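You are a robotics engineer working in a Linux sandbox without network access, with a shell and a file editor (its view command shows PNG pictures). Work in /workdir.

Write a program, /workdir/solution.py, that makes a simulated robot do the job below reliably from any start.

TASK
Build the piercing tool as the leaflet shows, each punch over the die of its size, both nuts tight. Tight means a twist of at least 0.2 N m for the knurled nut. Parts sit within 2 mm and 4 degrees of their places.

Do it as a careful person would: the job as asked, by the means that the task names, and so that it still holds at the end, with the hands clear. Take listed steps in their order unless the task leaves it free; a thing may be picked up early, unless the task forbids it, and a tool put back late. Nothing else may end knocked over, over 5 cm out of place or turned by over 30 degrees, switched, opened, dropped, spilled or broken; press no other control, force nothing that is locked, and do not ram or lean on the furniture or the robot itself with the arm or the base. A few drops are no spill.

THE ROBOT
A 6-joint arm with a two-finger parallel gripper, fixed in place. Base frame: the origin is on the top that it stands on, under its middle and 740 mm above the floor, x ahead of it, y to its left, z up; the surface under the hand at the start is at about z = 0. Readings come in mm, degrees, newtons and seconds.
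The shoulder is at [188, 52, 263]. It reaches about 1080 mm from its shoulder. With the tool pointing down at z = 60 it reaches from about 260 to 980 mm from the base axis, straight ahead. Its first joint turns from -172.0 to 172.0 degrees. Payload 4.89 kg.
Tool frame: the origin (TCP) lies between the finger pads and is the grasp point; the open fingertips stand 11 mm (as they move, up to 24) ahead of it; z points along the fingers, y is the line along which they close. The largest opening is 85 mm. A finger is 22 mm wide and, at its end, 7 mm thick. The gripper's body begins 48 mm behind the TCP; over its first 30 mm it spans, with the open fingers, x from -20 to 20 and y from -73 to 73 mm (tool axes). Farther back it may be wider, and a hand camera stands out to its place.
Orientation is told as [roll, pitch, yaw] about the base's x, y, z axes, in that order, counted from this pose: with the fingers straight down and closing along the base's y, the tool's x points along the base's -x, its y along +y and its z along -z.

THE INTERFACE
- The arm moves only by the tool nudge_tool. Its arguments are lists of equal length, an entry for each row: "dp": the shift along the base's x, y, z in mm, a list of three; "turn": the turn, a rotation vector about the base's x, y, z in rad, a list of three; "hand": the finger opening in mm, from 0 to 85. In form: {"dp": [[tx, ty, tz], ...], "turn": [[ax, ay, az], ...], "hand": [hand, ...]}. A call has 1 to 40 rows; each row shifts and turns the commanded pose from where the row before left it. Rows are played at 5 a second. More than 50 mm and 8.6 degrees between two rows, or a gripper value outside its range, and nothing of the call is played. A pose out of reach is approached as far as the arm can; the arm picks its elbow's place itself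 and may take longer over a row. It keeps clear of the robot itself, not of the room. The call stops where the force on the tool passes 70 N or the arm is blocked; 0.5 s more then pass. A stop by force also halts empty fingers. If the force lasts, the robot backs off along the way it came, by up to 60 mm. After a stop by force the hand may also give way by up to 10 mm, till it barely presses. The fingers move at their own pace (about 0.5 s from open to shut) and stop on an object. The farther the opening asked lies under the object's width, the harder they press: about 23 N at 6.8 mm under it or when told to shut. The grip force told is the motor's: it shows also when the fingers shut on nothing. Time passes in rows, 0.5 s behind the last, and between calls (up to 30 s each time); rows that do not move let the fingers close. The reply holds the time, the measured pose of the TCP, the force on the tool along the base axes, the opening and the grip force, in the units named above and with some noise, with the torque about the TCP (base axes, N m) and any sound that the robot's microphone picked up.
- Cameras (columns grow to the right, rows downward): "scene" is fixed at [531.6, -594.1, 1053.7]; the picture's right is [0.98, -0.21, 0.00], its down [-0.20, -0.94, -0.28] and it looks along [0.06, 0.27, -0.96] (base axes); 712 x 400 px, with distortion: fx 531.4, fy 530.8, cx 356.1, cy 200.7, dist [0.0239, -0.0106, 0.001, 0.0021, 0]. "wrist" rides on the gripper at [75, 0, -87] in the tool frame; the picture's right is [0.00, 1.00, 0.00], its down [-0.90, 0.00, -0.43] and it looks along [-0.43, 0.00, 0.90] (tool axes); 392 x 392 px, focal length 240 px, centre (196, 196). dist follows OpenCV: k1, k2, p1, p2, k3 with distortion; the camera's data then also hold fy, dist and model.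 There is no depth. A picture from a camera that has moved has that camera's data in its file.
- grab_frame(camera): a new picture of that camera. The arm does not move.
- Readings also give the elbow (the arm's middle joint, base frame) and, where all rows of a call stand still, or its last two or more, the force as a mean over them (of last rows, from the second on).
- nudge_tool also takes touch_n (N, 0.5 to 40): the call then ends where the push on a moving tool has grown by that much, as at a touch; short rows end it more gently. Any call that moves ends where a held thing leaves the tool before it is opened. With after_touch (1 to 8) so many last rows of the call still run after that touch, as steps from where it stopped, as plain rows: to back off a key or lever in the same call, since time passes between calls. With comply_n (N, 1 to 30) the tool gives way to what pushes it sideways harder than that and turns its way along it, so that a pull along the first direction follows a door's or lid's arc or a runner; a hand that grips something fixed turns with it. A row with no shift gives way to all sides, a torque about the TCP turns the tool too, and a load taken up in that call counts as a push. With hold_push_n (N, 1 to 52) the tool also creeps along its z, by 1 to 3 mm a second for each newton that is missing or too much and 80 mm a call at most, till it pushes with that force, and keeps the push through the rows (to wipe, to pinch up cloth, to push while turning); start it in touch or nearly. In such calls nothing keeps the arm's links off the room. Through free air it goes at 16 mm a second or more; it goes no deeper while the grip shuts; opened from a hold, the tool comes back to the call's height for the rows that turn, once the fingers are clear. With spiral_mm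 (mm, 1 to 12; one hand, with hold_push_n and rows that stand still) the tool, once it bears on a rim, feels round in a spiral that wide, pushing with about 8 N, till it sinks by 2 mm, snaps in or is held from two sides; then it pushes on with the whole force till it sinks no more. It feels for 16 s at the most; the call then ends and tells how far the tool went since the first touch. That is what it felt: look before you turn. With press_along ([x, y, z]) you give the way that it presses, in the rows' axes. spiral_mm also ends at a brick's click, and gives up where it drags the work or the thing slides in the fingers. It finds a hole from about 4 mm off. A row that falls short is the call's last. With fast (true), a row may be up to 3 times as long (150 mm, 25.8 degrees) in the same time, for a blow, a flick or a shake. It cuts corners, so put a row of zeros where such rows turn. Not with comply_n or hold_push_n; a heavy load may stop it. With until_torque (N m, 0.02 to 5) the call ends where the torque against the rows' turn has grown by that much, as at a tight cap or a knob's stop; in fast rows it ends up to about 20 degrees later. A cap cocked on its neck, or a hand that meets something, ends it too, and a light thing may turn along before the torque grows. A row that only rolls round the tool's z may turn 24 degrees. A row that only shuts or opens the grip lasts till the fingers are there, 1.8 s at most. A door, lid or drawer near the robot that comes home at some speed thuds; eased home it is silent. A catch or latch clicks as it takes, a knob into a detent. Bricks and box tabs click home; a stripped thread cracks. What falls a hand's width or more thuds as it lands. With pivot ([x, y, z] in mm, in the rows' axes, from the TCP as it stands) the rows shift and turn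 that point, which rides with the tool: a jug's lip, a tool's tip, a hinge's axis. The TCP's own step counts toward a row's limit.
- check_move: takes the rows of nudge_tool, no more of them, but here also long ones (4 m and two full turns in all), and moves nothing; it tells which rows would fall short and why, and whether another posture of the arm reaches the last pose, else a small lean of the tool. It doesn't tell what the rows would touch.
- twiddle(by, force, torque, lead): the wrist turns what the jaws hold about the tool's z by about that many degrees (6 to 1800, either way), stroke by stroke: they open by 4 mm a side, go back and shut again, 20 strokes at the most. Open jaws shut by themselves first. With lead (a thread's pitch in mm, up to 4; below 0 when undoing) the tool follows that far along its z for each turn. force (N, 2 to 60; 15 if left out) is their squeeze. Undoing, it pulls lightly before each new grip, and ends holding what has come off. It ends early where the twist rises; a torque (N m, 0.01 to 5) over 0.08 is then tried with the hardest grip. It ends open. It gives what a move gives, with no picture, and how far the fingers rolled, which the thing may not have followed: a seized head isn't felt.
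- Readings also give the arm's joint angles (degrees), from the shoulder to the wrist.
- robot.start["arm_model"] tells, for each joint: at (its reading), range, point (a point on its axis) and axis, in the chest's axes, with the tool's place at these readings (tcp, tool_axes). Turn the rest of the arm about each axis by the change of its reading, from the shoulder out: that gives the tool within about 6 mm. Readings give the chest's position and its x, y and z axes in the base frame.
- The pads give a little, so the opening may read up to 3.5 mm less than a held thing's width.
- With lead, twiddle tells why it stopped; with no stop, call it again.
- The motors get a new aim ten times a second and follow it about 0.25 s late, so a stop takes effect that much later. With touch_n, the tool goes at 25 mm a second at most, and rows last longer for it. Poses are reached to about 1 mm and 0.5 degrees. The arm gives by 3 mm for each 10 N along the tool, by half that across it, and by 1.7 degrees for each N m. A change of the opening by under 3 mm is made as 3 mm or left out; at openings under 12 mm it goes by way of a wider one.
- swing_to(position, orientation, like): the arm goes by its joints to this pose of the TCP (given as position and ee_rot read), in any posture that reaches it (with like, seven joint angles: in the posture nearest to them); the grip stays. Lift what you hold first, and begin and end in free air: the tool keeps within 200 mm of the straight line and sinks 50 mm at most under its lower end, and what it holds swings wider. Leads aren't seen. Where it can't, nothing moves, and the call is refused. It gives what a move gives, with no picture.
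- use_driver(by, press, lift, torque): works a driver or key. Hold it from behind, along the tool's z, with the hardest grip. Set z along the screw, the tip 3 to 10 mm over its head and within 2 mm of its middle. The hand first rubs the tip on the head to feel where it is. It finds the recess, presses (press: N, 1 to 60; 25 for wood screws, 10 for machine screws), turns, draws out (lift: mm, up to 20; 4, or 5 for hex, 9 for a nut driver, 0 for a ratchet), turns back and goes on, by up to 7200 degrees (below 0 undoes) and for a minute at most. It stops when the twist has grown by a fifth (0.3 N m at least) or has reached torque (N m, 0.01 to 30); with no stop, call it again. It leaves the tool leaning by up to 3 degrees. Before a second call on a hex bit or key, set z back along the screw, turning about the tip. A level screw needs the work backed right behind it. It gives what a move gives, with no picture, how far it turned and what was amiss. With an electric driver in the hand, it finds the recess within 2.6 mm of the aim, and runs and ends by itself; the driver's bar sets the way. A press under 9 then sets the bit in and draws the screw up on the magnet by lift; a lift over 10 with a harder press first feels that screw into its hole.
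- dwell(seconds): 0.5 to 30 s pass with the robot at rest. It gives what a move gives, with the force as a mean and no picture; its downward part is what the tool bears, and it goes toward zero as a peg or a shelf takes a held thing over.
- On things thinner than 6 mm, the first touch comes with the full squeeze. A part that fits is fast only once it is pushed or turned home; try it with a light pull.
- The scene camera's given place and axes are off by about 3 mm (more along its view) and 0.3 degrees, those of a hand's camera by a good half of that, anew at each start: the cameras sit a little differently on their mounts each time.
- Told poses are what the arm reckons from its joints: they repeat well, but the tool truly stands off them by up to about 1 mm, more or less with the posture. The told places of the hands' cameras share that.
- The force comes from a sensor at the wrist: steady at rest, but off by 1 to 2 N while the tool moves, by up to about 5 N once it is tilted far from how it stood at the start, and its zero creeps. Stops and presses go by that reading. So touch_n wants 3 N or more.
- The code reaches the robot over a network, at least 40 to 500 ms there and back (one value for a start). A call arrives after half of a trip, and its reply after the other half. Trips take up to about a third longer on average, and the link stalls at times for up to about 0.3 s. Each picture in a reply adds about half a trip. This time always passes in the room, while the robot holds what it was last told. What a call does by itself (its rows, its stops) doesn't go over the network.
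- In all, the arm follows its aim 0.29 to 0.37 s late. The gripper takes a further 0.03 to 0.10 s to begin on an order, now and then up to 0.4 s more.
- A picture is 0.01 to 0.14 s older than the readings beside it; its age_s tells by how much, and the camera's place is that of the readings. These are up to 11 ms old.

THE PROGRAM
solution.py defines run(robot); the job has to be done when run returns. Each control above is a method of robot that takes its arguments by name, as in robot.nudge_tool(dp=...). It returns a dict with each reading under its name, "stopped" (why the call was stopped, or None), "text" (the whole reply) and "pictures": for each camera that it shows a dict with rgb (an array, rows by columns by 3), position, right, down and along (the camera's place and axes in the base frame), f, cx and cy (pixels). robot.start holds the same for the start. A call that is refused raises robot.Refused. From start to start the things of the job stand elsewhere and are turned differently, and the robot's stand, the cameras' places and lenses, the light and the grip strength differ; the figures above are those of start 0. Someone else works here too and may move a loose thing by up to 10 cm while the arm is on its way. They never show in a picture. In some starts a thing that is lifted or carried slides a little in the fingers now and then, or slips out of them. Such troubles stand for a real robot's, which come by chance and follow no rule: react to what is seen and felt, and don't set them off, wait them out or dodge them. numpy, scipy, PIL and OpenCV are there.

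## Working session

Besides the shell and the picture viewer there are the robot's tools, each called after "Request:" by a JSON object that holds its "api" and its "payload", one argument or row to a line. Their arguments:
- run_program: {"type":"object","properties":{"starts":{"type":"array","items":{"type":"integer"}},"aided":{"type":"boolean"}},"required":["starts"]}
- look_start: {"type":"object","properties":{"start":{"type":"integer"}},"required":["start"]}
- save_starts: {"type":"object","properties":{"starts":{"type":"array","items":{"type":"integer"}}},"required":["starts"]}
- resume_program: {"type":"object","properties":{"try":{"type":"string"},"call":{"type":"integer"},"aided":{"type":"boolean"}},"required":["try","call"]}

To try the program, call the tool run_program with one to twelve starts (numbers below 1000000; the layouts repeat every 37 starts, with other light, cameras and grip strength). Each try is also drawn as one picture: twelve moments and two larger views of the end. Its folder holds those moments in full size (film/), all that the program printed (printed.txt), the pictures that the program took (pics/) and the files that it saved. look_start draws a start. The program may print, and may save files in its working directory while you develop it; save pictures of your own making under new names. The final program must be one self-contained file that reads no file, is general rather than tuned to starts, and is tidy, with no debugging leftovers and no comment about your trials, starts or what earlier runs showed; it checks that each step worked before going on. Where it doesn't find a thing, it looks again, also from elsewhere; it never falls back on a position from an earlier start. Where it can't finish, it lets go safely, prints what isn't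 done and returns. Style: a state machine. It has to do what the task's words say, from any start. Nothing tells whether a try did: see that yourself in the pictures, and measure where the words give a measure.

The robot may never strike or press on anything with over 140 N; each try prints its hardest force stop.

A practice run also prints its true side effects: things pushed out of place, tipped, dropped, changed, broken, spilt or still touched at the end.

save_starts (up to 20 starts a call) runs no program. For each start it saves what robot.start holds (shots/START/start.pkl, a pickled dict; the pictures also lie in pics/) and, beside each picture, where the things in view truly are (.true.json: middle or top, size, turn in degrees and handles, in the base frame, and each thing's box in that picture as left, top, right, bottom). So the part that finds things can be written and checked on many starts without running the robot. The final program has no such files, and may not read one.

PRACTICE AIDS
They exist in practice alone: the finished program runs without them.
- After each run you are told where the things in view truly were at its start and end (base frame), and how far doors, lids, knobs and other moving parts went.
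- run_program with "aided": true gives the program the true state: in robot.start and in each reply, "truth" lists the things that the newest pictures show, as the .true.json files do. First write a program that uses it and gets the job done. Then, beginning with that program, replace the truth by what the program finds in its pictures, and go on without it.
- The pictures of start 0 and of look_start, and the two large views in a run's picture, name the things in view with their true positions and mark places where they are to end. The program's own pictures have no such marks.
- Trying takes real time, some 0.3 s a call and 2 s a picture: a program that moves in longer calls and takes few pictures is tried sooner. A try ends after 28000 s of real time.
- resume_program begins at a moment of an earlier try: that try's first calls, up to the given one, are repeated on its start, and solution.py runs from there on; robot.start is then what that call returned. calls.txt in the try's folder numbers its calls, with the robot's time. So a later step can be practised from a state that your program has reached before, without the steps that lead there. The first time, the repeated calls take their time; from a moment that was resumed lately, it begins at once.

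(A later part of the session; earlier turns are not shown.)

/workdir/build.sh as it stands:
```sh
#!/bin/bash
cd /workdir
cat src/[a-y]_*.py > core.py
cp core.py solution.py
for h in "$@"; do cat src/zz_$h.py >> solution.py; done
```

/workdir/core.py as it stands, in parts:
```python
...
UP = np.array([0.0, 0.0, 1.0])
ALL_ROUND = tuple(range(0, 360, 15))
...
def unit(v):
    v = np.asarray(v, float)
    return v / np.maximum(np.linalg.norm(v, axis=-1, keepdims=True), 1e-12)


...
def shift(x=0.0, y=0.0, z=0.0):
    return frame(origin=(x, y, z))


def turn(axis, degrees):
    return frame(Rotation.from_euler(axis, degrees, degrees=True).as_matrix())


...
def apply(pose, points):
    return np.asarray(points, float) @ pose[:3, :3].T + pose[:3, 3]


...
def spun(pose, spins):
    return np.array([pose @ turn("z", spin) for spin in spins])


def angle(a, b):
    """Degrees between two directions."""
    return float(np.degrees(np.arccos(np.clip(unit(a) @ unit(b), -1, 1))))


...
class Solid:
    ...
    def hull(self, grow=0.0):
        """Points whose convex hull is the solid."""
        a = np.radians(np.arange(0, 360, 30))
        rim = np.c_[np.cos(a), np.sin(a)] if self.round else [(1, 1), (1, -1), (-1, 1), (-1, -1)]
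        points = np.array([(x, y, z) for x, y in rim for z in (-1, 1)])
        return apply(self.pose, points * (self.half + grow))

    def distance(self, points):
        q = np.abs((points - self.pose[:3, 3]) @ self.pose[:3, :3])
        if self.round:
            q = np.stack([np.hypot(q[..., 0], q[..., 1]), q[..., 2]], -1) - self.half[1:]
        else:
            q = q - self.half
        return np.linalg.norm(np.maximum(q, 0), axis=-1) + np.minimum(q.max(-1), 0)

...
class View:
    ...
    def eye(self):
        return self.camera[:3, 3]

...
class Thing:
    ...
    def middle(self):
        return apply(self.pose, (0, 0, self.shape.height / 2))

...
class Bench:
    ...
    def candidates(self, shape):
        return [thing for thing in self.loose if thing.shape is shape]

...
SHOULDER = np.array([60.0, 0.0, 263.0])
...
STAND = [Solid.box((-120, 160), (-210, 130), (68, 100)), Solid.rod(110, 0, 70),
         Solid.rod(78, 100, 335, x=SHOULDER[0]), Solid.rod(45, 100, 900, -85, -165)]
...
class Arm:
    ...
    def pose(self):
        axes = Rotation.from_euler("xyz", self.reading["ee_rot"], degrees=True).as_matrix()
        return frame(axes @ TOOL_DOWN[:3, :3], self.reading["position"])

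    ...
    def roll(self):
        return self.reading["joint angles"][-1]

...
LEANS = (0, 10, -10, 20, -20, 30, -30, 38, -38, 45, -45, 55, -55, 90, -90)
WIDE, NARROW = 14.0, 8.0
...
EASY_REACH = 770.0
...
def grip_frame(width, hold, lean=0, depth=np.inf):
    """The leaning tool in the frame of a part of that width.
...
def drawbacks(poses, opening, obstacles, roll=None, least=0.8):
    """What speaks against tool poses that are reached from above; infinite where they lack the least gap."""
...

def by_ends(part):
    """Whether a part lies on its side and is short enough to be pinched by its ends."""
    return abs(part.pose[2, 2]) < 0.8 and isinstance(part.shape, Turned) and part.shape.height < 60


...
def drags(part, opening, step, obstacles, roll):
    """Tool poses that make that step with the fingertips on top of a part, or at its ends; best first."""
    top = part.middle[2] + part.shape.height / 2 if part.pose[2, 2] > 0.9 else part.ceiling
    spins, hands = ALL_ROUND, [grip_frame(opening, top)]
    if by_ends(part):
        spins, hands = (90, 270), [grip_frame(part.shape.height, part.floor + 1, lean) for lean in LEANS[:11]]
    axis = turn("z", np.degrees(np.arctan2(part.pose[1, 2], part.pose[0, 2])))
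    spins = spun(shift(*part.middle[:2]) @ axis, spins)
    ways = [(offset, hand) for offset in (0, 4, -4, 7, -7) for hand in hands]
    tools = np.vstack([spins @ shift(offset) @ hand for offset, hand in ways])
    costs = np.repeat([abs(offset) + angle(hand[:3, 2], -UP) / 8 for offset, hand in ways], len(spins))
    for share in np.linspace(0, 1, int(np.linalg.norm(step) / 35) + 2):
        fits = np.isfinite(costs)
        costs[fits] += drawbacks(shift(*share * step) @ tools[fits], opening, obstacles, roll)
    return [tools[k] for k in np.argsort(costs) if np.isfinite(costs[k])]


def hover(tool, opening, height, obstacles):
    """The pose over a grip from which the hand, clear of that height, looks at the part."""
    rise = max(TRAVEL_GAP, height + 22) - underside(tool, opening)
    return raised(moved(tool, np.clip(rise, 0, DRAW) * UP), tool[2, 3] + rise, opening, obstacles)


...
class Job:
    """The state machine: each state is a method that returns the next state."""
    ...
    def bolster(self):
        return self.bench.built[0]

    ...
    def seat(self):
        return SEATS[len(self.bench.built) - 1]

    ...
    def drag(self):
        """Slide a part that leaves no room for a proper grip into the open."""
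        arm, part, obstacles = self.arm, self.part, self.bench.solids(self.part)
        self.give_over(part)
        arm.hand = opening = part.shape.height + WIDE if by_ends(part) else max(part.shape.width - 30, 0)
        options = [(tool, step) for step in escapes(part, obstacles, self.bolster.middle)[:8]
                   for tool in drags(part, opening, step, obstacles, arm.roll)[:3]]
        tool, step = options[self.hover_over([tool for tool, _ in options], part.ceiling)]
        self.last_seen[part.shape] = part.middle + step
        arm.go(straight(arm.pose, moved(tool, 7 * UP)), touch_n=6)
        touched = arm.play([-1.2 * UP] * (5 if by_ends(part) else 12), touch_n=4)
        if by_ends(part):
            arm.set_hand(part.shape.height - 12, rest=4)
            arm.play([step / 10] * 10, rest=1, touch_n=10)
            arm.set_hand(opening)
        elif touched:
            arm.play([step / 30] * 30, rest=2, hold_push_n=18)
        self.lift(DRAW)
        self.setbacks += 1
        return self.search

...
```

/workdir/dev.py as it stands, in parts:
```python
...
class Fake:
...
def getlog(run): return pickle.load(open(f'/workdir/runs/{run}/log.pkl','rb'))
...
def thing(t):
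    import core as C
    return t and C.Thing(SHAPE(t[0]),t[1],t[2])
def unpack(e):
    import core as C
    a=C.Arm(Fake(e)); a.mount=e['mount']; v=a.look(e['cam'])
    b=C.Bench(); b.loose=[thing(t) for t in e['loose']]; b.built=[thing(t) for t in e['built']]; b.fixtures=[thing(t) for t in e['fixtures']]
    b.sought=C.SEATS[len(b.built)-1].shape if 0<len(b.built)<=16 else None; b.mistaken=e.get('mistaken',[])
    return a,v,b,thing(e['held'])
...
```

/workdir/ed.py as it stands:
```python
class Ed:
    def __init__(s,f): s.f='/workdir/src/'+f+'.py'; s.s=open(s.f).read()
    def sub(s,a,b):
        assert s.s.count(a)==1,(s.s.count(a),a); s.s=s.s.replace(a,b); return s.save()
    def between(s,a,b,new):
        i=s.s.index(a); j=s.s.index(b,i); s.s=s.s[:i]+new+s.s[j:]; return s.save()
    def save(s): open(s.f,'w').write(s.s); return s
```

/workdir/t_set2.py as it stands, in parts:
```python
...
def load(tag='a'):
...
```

```bash
cd /workdir && cat t_drag.py; cat t_g.py; for r in 043_start146 044_start135 045_start139; do echo $r; grep -v 'check would' runs/$r/trace.txt | head -16 | cut -c1-170; done
```

```text
from dev import *; import core as C, sys, time
np.set_printoptions(precision=1,suppress=True,linewidth=200)
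for a in sys.argv[1:]:
    run,n=a.split(':'); e=[e for e in getlog(run) if e['n']>=int(n)][0]
    arm,v,b,h=unpack(e); job=C.Job(Fake(e)); job.arm,job.bench=arm,b
    part=b.candidates(job.seat.shape)[0] if b.candidates(job.seat.shape) else thing(e['part']); obstacles=b.solids(part); t0=time.time()
    print(part.shape.name,part.middle,part.pose[:3,2].round(2))
    opening=part.shape.height + C.WIDE if C.by_ends(part) else max(part.shape.width - 30, 0)
    for step in C.escapes(part,obstacles,job.bolster.middle)[:8]:
        print(step,[(t[:3,2].round(2),t[:3,3]) for t in C.drags(part,opening,step,obstacles,arm.roll)[:2]])
    print(time.time()-t0)
from dev import *; import core as C, sys, time
np.set_printoptions(precision=1,suppress=True,linewidth=200)
run,n=sys.argv[1].split(':'); e=[e for e in getlog(run) if e['n']>=int(n)][0]
arm,v,b,h=unpack(e); job=C.Job(Fake(e)); job.arm,job.bench=arm,b
print(e['n'],e['tag'],[(t.shape.name,t.middle) for t in b.things])
for part in b.candidates(job.seat.shape) or [thing(e['part'])]:
    obstacles=b.solids(part); t0=time.time()
    G=C.grips(part,job.seat_pose,obstacles,arm.roll); print(part.middle,part.pose[:3,2].round(2),len(G),time.time()-t0)
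    for g in G[:8]: print('  ',round(g.cost,1),g.direct,g.tool[:3,2].round(2),g.tool[:3,3])
    shape=part.shape; spins=part.pose@shape.twins
    spins = spins[(np.abs(spins[:, 2, 1]) < 0.14) & ((spins[:, 2, 2] > -0.7) | (shape.neck > 0))]
    names=['bench']; 
    owners=[t.shape.name for t in b.things if t is not part for s in t.solids]+['self']*len(part.solids)+['stand']*4+['bench']
    for lean in C.LEANS:
        for tool,cost in C.grip_frames(part,lean):
            T=C.gaps(spins@tool,shape.width+C.NARROW,obstacles+part.solids)
            k=T.min(1).argmax()
            print(lean,cost,'purch',C.purchase(shape,tool),'best gap',T[k].min().round(1),owners[T[k].argmin()],(spins[k]@tool)[:3,2].round(2),C.onward_cost(part,C.Thing(shape,C.inverse(tool)),job.seat_pose,obstacles) if T[k].min()>-3 else '')
043_start146
  search #364-367 -
  search #367-370 [(array([ 385.3, -493.6,    6.4]), np.float64(0.48), 'err [0.3 0.4 0.4] tilt 86.0/86')]
  !! approach #370-370 t=692.3: the medium punch is out of reach 
  recover #370-372 
  search #372-375 -
  search #375-378 [(array([ 385.2, -493.7,    6.4]), np.float64(0.47), 'err [0.2 0.3 0.4] tilt 86.0/86')]
  !! drag #378-378 t=708.7: there is no clear way for the hand 
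  recover #378-380 
  search #380-383 -
  search #383-386 -
  search #386-389 -
  search #389-392 -
  search #392-395 -
  search #395-398 [(array([ 375.8, -490.2,   28.4]), np.float64(0.39), 'err [-9.2  3.8 22.4] tilt 86.0/86')]
  !! approach #398-398 t=751.5: the medium punch is out of reach 
  recover #398-400 
044_start135
  search #321-324 [(array([ 678.7, -231.6,    4.9]), np.float64(0.52), 'err [ 1.7  0.4 -0.1] tilt 86.0/86')]
  !! sight #326-327 t=467.2: the small punch is not as it was 
  recover #327-329 
  !! approach #329-329 t=470.1: the small punch is out of reach 
  recover #329-331 
  search #331-334 [(array([ 678.6, -231. ,    4.9]), np.float64(0.51), 'err [ 1.6  1.  -0.1] tilt 86.0/86')]
  !! sight #336-337 t=480.7: the small punch is not as it was 
  recover #337-339 
  !! drag #339-339 t=485.0: there is no clear way for the hand 
  recover #339-341 
  search #341-344 [(array([ 549.5, -258.2,   35.9]), np.float64(0.38), 'err [-127.5  -26.2   30.9] tilt 86.0/86')]
  !! approach #344-344 t=493.3: the small punch is out of reach 
  recover #344-346 
  search #346-349 -
  search #349-352 [(array([ 678.2, -231.5,    4.9]), np.float64(0.56), 'err [ 1.2  0.5 -0.1] tilt 86.0/86')]
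  !! approach #352-352 t=507.4: the small punch is out of reach 
045_start139
  search #140-143 [(array([ 604. , -116.9,    8. ]), np.float64(0.63), 'err [-1.  -0.9  0. ] tilt 90.0/90')]
  !! approach #143-143 t=217.0: the guide pillar is out of reach 
  recover #143-145 
  search #145-148 [(array([ 604. , -116.4,    8. ]), np.float64(0.75), 'err [-1.  -0.4  0. ] tilt 90.0/90')]
      #151 nudge [6] pos [603.8, -116.4, 46.3] F [0.2, 0.8, 0.2] o 0.0 g 28.9  |  
      #152 nudge [4] pos [604.1, -116.5, 39.0] F [-0.2, 0.6, 0.8] o 0.0 g 30.3  | stopped in row 9: touch 
      #153 nudge [18] pos [633.7, -117.1, 39.0] F [-7.2, -0.3, 17.9] o 0.0 g 33.3  |  
  drag #148-155 
  search #155-158 [(array([ 633.5, -116.9,    8. ]), np.float64(0.74), 'err [-0.5 -0.9  0. ] tilt 90.0/90')]
  !! approach #158-158 t=249.5: the guide pillar is out of reach 
  recover #158-160 
  search #160-163 [(array([ 634. , -116.7,    8. ]), np.float64(0.69), 'err [-0.  -0.7  0. ] tilt 90.0/90')]
      #166 nudge [6] pos [634.1, -117.1, 46.8] F [0.4, 0.8, 0.3] o 0.0 g 34.6  |  
      #167 nudge [4] pos [633.9, -116.8, 39.1] F [0.7, -0.1, 1.0] o 0.0 g 32.6  | stopped in row 10: touch 
      #168 nudge [18] pos [775.9, -115.1, 38.9] F [-4.8, -0.2, 18.5] o 0.0 g 33.2  |  
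  drag #163-170 
```

```bash
cd /workdir && cat > tmp/e4.py <<'EOF'
from ed import Ed
e=Ed('e_grips')
e.between('def by_ends(part):','def hover(','''def can_pinch(part):
    """Whether a part lies on its side and is short enough to be pinched by its ends."""
    return abs(part.pose[2, 2]) < 0.8 and isinstance(part.shape, Turned) and part.shape.height < 60


def escapes(part, pinch, obstacles, towards):
    """The shifts that slide a part into the open, best first; one that could roll has to go along its axis."""
    rim = np.vstack([solid.hull() for solid in part.solids])
    points = np.vstack([rim, *((rim + np.roll(rim, k, 0)) / 2 for k in range(1, 8))])
    points[:, 2] = part.middle[2]
    solids = [solid for solid in [*obstacles, *STAND] if solid.hull()[:, 2].max() > part.floor + 3]

    def merit(step):
        way, far = np.linspace(0, 1, 9), np.linalg.norm(step)
        free = np.array([min(solid.distance(points + t * step).min() for solid in solids) for t in way])
        rubbing = min(free[0], 3) - (free + 0.05 * far * way).min()
        beyond = np.linalg.norm((part.middle + step - SHOULDER)[:2]) - EASY_REACH
        return (min(free[-1], 30) - 3 * max(rubbing, 0) - 0.3 * max(beyond, 0)
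                - 0.1 * far + 0.04 * step @ unit(towards - part.middle))

    rolls = abs(part.pose[2, 2]) < 0.5 and not pinch
    ahead, ways = (unit(part.pose[:3, 2] * (1, 1, 0)), (0, 180)) if rolls else (np.eye(3)[0], ALL_ROUND)
    steps = [apply(turn("z", way), far * ahead) for way in ways for far in (30, 55, 80, 110, 140)]
    return sorted(steps, key=merit, reverse=True)


def drags(part, pinch, opening, step, obstacles, roll):
    """Tool poses that make that step with the fingertips at a part's ends, or on top of it; best first."""
    top = part.middle[2] + part.shape.height / 2 if part.pose[2, 2] > 0.9 else part.ceiling
    spins, hands = ALL_ROUND, [grip_frame(opening, top)]
    if pinch:
        spins, hands = (90, 270), [grip_frame(part.shape.height, part.floor + 1, lean) for lean in LEANS[:11]]
    axis = turn("z", np.degrees(np.arctan2(part.pose[1, 2], part.pose[0, 2])))
    spins = spun(shift(*part.middle[:2]) @ axis, spins)
    ways = [(offset, hand) for offset in (0, 4, -4, 7, -7) for hand in hands]
    tools = np.vstack([spins @ shift(offset) @ hand for offset, hand in ways])
    costs = np.repeat([abs(offset) + angle(hand[:3, 2], -UP) / 8 for offset, hand in ways], len(spins))
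    for share in np.linspace(0, 1, int(np.linalg.norm(step) / 35) + 2):
        fits = np.isfinite(costs)
        costs[fits] += drawbacks(shift(*share * step) @ tools[fits], opening, obstacles, roll)
    return [tools[k] for k in np.argsort(costs) if np.isfinite(costs[k])]


''')
e=Ed('f_job')
e.sub('''        arm.hand = opening = part.shape.height + WIDE if by_ends(part) else max(part.shape.width - 30, 0)
        options = [(tool, step) for step in escapes(part, obstacles, self.bolster.middle)[:8]
                   for tool in drags(part, opening, step, obstacles, arm.roll)[:3]]
''','''        for pinch in (True, False) if can_pinch(part) else (False,):
            opening = part.shape.height + WIDE if pinch else max(part.shape.width - 30, 0)
            options = [(tool, step) for step in escapes(part, pinch, obstacles, self.bolster.middle)[:8]
                       for tool in drags(part, pinch, opening, step, obstacles, arm.roll)[:3]]
            if options:
                break
        arm.hand = opening
''')
e.sub("(5 if by_ends(part) else 12)","(5 if pinch else 12)")
e.sub("        if by_ends(part):\n","        if pinch:\n")
EOF
./py tmp/e4.py; ./build.sh dev; cat > t_drag.py <<'EOF'
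from dev import *; import core as C, sys, time
np.set_printoptions(precision=1,suppress=True,linewidth=200)
for a in sys.argv[1:]:
    run,n=a.split(':'); e=[e for e in getlog(run) if e['n']>=int(n)][0]
    arm,v,b,h=unpack(e); job=C.Job(Fake(e)); job.arm,job.bench=arm,b
    part=b.candidates(job.seat.shape)[0] if b.candidates(job.seat.shape) else thing(e['part']); obstacles=b.solids(part); t0=time.time()
    print(part.shape.name,part.middle,part.pose[:3,2].round(2),[(t.shape.name,t.middle) for t in b.loose if np.linalg.norm(t.middle-part.middle)<120])
    for pinch in (True,False):
      opening=part.shape.height + C.WIDE if pinch else max(part.shape.width - 30, 0)
      for step in C.escapes(part,pinch,obstacles,job.bolster.middle)[:8]:
        print(pinch,step,[(t[:3,2].round(2),t[:3,3]) for t in C.drags(part,pinch,opening,step,obstacles,arm.roll)[:2]])
    print(time.time()-t0)
EOF
timeout 300 ./py t_drag.py 043_start146:379 044_start135:340; timeout 200 ./py t_g.py 044_start135:327 | cut -c1-150 | awk 'NR<12 || /True|False/'
```

```text
medium punch [ 385.2 -493.7    6.4] [ 0.1 -1.   0.1] [('knurled nut', array([ 422.5, -516. ,    9. ]))]
True [27.5 47.6  0. ] []
True [40.  69.3  0. ] []
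True [56.6 56.6  0. ] []
True [20.7 77.3  0. ] []
True [69.3 40.   0. ] []
True [  0. 110.   0.] []
True [ 28.5 106.3   0. ] []
True [55.  95.3  0. ] []
False [-13.4 109.2   0. ] [(array([ 0.,  0., -1.]), array([ 392.2, -492.8,   39.9])), (array([ 0.,  0., -1.]), array([ 392.2, -492.8,   39.9]))]
False [  17. -139.    0.] [(array([ 0.,  0., -1.]), array([ 389.2, -493.2,   39.9])), (array([ 0.,  0., -1.]), array([ 389.2, -493.2,   39.9]))]
False [  13.4 -109.2    0. ] [(array([ 0.,  0., -1.]), array([ 389.2, -493.2,   39.9])), (array([ 0.,  0., -1.]), array([ 389.2, -493.2,   39.9]))]
False [-17. 139.   0.] [(array([ 0.,  0., -1.]), array([ 392.2, -492.8,   39.9])), (array([ 0.,  0., -1.]), array([ 391.7, -491. ,   39.9]))]
False [  9.7 -79.4   0. ] [(array([ 0.,  0., -1.]), array([ 389.2, -494.2,   39.9])), (array([ 0.,  0., -1.]), array([ 389.2, -493.2,   39.9]))]
False [  6.7 -54.6   0. ] [(array([ 0.,  0., -1.]), array([ 389.2, -494.2,   39.9])), (array([ 0.,  0., -1.]), array([ 389.2, -493.2,   39.9]))]
False [  3.6 -29.8   0. ] [(array([ 0.,  0., -1.]), array([ 389.2, -493.2,   39.9])), (array([ 0.,  0., -1.]), array([ 389.2, -493.2,   39.9]))]
False [-3.6 29.8  0. ] [(array([ 0.,  0., -1.]), array([ 392.1, -494.6,   39.9])), (array([ 0.,  0., -1.]), array([ 392.2, -492.8,   39.9]))]
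2.8810713291168213
small punch [ 677.3 -231.6    4.9] [ 0.7 -0.7  0.1] [('medium punch', array([ 724.3, -224.1,   26.5]))]
True [ 38.9 -38.9   0. ] []
True [ 27.5 -47.6   0. ] []
True [ 40.  -69.3   0. ] []
True [ 26. -15.   0.] []
True [ 20.7 -77.3   0. ] []
True [ 56.6 -56.6   0. ] []
True [14.2 53.1  0. ] []
True [ 21.2 -21.2   0. ] []
False [ 40.5 -37.2   0. ] [(array([ 0.,  0., -1.]), array([ 677.3, -231.6,   36.9])), (array([ 0.,  0., -1.]), array([ 677.3, -231.6,   36.9]))]
False [ 22.1 -20.3   0. ] [(array([ 0.,  0., -1.]), array([ 677.3, -231.6,   36.9])), (array([ 0.,  0., -1.]), array([ 677.3, -231.6,   36.9]))]
False [ 58.9 -54.1   0. ] [(array([ 0.,  0., -1.]), array([ 677.3, -231.6,   36.9])), (array([ 0.,  0., -1.]), array([ 677.3, -231.6,   36.9]))]
False [-103.1   94.7    0. ] []
False [ 81.  -74.4   0. ] [(array([ 0.,  0., -1.]), array([ 677.3, -231.6,   36.9])), (array([ 0.,  0., -1.]), array([ 677.3, -231.6,   36.9]))]
False [-81.   74.4   0. ] []
False [103.1 -94.7   0. ] []
False [-22.1  20.3   0. ] []
2.743774890899658
327 sight [('leaflet', array([477.6,  -3.1,   1. ])), ('holder', array([ 840.9, -139.1,   13. ])), ('rails', array([ 271. , -234.2,    5. ])), ('knurl
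[ 678.7 -231.6    4.9] [ 0.7 -0.7  0.1] 1 0.5916335582733154
   42.5 False [-0.6  0.6 -0.6] [ 701.7 -254.6   24.2]
0 0 purch 7.5 best gap -inf leaflet [-0.7  0.7 -0.1] 
0 1 purch 9.5 best gap -inf leaflet [-0.7  0.7 -0.1] 
0 2 purch 9.5 best gap -inf leaflet [-0.7  0.7 -0.1] 
10 1.0 purch 6.0 best gap -inf leaflet [-0.7  0.7  0.1] 
10 4.5 purch 4.5 best gap -inf leaflet [-0.7  0.7  0.1] 
10 1 purch 8.75 best gap -inf leaflet [-0.7  0.7  0.1] 
10 3 purch 7.5 best gap -inf leaflet [-0.7  0.7  0.1] 
10 2 purch 9.5 best gap -inf leaflet [-0.7  0.7  0.1] 
-30 4 purch 9.5 best gap 1.5 bench [-0.6  0.6 -0.6] (False, 25)
-38 4 purch 9.0 best gap 0.6 medium punch [-0.5  0.5 -0.7] (False, 25)
```

```bash
cd /workdir && ./build.sh dev resume
```

```text
(no output)
```

Request:
{"api": "resume_program", "payload": {
  "try": "042_start146",
  "call": 364,
  "aided": true
}}

```text
start 146: the program ran to its end; ended at 842 s after 69 calls; force stops 0; side effects: none; picture: runs/046_start146/film.png
truly, at the start (base frame, mm): guide pillar middle [240.0, -350.0, 48.0], turned 90.0 degrees; guide pillar middle [240.0, -305.0, 48.0], turned 90.0 degrees; small die bush middle [169.0, -388.0, 9.0], turned -155.0 degrees; medium die bush middle [187.0, -290.0, 9.0], turned 58.0 degrees; large die bush middle [283.0, -114.0, 9.0], turned -47.0 degrees; die plate middle [298.0, -830.0, 15.0], turned 90.0 degrees; stripper plate middle [446.0, -830.0, 15.0], turned 90.0 degrees; die spring middle [357.0, -341.0, 15.0], turned -87.0 degrees; die spring middle [293.0, -364.0, 15.0], turned 21.0 degrees; punch plate middle [150.0, -884.0, 25.0], turned -36.0 degrees; small punch middle [240.0, -215.0, 31.0], turned 90.0 degrees; medium punch middle [476.0,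 -143.0, 27.0], turned 128.0 degrees; large punch middle [364.0, -276.0, 27.0], turned -48.0 degrees; backing plate middle [461.0, -615.0, 5.0], turned -87.0 degrees; knurled nut middle [421.0, -516.0, 9.0], turned -101.0 degrees; knurled nut middle [193.0, -433.0, 9.0], turned 121.0 degrees
truly, at the end (base frame, mm): guide pillar middle [330.0, -622.0, 48.0], turned 90.0 degrees; guide pillar middle [330.0, -478.0, 48.0], turned 90.0 degrees; die plate middle [330.0, -550.0, 27.0], turned 90.0 degrees; stripper plate middle [330.0, -550.0, 36.0], turned 90.0 degrees; punch plate middle [330.0, -550.0, 90.0], turned 90.0 degrees; small punch middle [330.0, -574.0, 63.0], turned 90.0 degrees; medium punch middle [330.0, -552.0, 63.0], turned 33.0 degrees; large punch middle [364.0, -276.0, 27.0], turned -48.0 degrees; backing plate middle [461.0, -615.0, 5.0], turned -87.0 degrees; knurled nut middle [423.0, -517.0, 9.0], turned -97.0 degrees; knurled nut middle [193.0, -433.0, 9.0], turned 121.0 degrees; tool bolster middle [330.0, -550.0, 11.0], turned 90.0 degrees; piercing tool leaflet middle [43.0, -478.0, 133.0], turned 92.0 degrees
approach: the medium punch is out of reach
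```

Request:
{"api": "resume_program", "payload": {
  "try": "042_start135",
  "call": 321,
  "aided": true
}}

```text
start 135: the program ran to its end; ended at 522 s after 34 calls; force stops 0; side effects: none; picture: runs/047_start135/film.png
truly, at the start (base frame, mm): guide pillar middle [750.0, -140.0, 48.0], turned 0.0 degrees; guide pillar middle [795.0, -140.0, 48.0], turned 0.0 degrees; small die bush middle [798.0, -417.0, 9.0], turned -45.0 degrees; medium die bush middle [1056.0, -238.0, 9.0], turned -50.0 degrees; large die bush middle [656.0, -60.0, 9.0], turned -14.0 degrees; die plate middle [270.0, -227.0, 15.0], turned -2.0 degrees; stripper plate middle [270.0, -346.0, 15.0], turned 0.0 degrees; die spring middle [567.0, -386.0, 15.0], turned 7.0 degrees; die spring middle [963.0, -281.0, 15.0], turned 15.0 degrees; punch plate middle [385.0, -99.0, 25.0], turned -157.0 degrees; small punch middle [885.0, -140.0, 31.0], turned 0.0 degrees; medium punch middle [724.0, -224.0, 27.0], turned -4.0 degrees; large punch middle [617.0, -64.0, 27.0], turned -75.0 degrees; backing plate middle [449.0, -360.0, 5.0], turned 143.0 degrees; knurled nut middle [645.0, -363.0, 9.0], turned 63.0 degrees; knurled nut middle [779.0, -339.0, 9.0], turned 83.0 degrees
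truly, at the end (base frame, mm): guide pillar middle [478.0, -230.0, 48.0], turned -30.0 degrees; guide pillar middle [622.0, -230.0, 48.0], turned -4.0 degrees; die plate middle [550.0, -230.0, 27.0], turned 0.0 degrees; stripper plate middle [550.0, -230.0, 36.0], turned 0.0 degrees; die spring middle [622.0, -230.0, 56.0], turned 14.0 degrees; punch plate middle [551.0, -230.0, 90.0], turned 0.0 degrees; small punch middle [527.0, -230.0, 63.0], turned -24.0 degrees; medium punch middle [724.0, -224.0, 27.0], turned -4.0 degrees; large punch middle [617.0, -64.0, 27.0], turned -75.0 degrees; backing plate middle [449.0, -360.0, 5.0], turned 143.0 degrees; knurled nut middle [645.0, -363.0, 9.0], turned 63.0 degrees; knurled nut middle [779.0, -339.0, 9.0], turned 83.0 degrees; tool bolster middle [550.0, -230.0, 11.0], turned 0.0 degrees; piercing tool leaflet middle [482.0, 93.0, 133.0], turned -3.0 degrees
```

```bash
cd /workdir && for r in 046_start146 047_start135; do echo $r; grep -v 'check would' runs/$r/trace.txt | head -40 | cut -c1-170; done
```

```text
046_start146
  search #364-367 [(array([ 387.3, -493.7,    6.4]), np.float64(0.35), 'err [2.3 0.3 0.4] tilt 86.0/86')]
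  !! approach #367-367 t=685.9: the medium punch is out of reach 
  recover #367-369 
  search #369-372 -
  search #372-375 [(array([ 385.7, -493.8,    6.4]), np.float64(0.52), 'err [0.7 0.2 0.4] tilt 86.0/86')]
      #378 nudge [6] pos [394.4, -493.2, 30.5] F [0.5, -0.4, 0.4] o 67.2 g 0.1  |  
      #379 nudge [4] pos [394.5, -493.5, 24.7] F [0.5, 0.4, 0.2] o 67.2 g 0.0  |  
      #381 nudge [10] pos [395.0, -385.3, 29.7] F [1.5, -4.0, 11.7] o 38.4 g 4.8  |  
  drag #375-384 
  search #384-387 [(array([ 380.9, -378.9,    6.4]), np.float64(0.48), 'err [0.9 0.1 0.4] tilt 86.0/86')]
  sight #389-390 [ 375.7 -352.8    4.5] 0.57 err [-0.7  0.   0.4] tilt 86.0/86 lean 4 cost 65.5
      #399 nudge [4] pos [480.0, -458.1, 26.6] F [0.4, 0.0, 1.0] o 14.8 g 37.5  | stopped in row 20: touch 
  stage #393-402 
  sight #404-405 [ 480.5 -404.5    4.5] 0.61 err [-0.7  0.1  0.4] tilt 86.0/86 lean 56 cost 34.9
      #414 nudge [4] pos [471.8, -416.0, 59.8] F [0.2, -0.2, 3.2] o 14.8 g 38.3  | stopped in row 21: touch 
  stage #408-417 
  sight #419-420 [ 479.5 -429.8   -0.1] 0.56 err [-0.5  0.2 -0.6] tilt 0.0/0 lean 0 cost 1.6
  aim #423-426 held 0.46 d [-0.1  0.1 -0.3] 0.1 err [-0.8  1.2  0.6] tilt 0.1/1 | [plate 0.63 [ 329.5 -549.4   70.8]]
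      #429 nudge [7] pos [329.2, -550.9, 105.5] F [-0.2, 0.4, 1.2] o 14.8 g 39.0  | stopped in row 23: touch 
  insert #426-429 short 0.5
  check #432-433 [punch 0.63 [ 329.2 -551.5   35.8]] [plate 0.78 [ 329.5 -549.4   70.8]] err [-0.8  0.5 -0.7] tilt 0.0/0
047_start135
  search #321-324 [(array([ 678.5, -231.5,    4.9]), np.float64(0.54), 'err [ 1.5  0.5 -0.1] tilt 86.0/86')]
  sight #326-327 [ 659.  -212.5    3. ] 0.46 err [ 0.7  0.8 -0.1] tilt 86.0/86 lean 56 cost 43.4
      #336 nudge [4] pos [516.1, -107.9, 60.4] F [-0.6, -0.3, 0.1] o 12.1 g 38.4  | stopped in row 19: touch 
  stage #330-339 
  sight #341-342 [530.7 -99.9   0.1] 0.67 err [ 0.7  0.1 -0.4] tilt 0.0/0 lean 0 cost 1.7
  aim #345-348 held 0.67 d [0.  0.  0.2] 0.0 err [0.5 0.  0. ] tilt 0.3/0 | [plate 0.63 [ 550.9 -229.8   70.8]]
      #351 nudge [7] pos [526.7, -230.3, 105.9] F [0.1, 0.1, 0.5] o 12.1 g 38.8  | stopped in row 23: touch 
  insert #348-351 short 0.3
  check #354-355 [punch 0.80 [ 527.6 -230.1   35.8]] [plate 0.74 [ 551.  -229.8   70.8]] err [ 0.6 -0.1 -0.7] tilt 0.0/0
```

```bash
cd /workdir && ls runs | grep -E 'start(5|42|79|116)$'; ls runs/038_start79; cat t_flip4.py | head -60; python3 -c "
import json
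for t in json.load(open('shots/5/pics/000_scene.true.json'))['things']: print(t['name'],t['centre'],t['yaw'])"
```

```text
012_start5
013_start5
037_start79
038_start79
pics
from dev import *; import core as C, sys
np.set_printoptions(precision=1,suppress=True,linewidth=200)
ims=[]
for e in [e for e in getlog('035_start37') if e['tag']=='sight'][1:5]:
    arm,v,b,h=unpack(e); p=thing(e['part']); print(e['n'],p.middle,p.pose[:3,2],round(p.score,2),arm.pose[:3,3],arm.pose[:3,2].round(2),[(t.middle,t.pose[:3,2]) for t in b.loose])
    b.update([v],p.middle,60,True); print('   ',[(t.middle,t.pose[:3,2].round(2),round(t.score,2)) for t in b.loose])
    ims.append(cv2.resize(draw(v,[(t.shape,t.pose) for t in b.loose],2),(500,500)))
sheet(ims,4)
guide pillar [750.0, -240.0, 48.0] 0.0
guide pillar [795.0, -240.0, 48.0] 0.0
small die bush [629.0, -254.0, 9.0] -70.0
medium die bush [728.0, -395.0, 9.0] -5.0
large die bush [970.0, -479.0, 9.0] 79.0
die plate [268.0, -338.0, 15.0] 4.0
stripper plate [270.0, -446.0, 15.0] 0.0
die spring [848.0, -154.0, 15.0] -101.0
die spring [969.0, -315.0, 15.0] 125.0
punch plate [444.0, -216.0, 19.0] -166.0
small punch [885.0, -240.0, 31.0] 0.0
medium punch [1030.0, -383.0, 27.0] -16.0
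large punch [735.0, -301.0, 27.0] -166.0
backing plate [594.0, -467.0, 5.0] 42.0
knurled nut [950.0, -376.0, 9.0] 48.0
knurled nut [772.0, -505.0, 9.0] 172.0
```

View /workdir/shots/5/pics/000_scene.png

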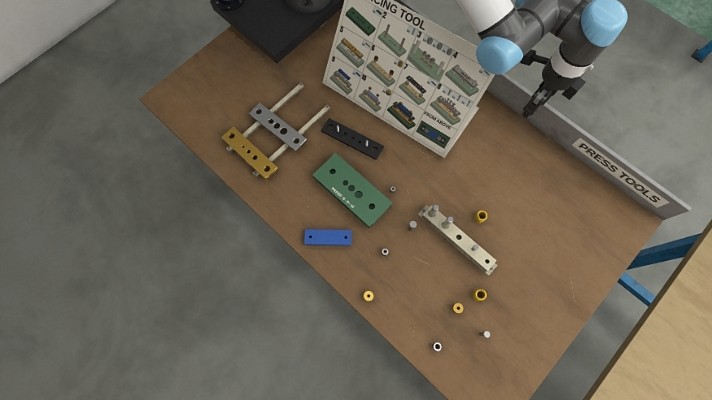

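```bash
cd /workdir && ./build.sh && cp solution.py tmp/v048_clean.py && ./build.sh dev quick drop
```

```text
(no output)
```

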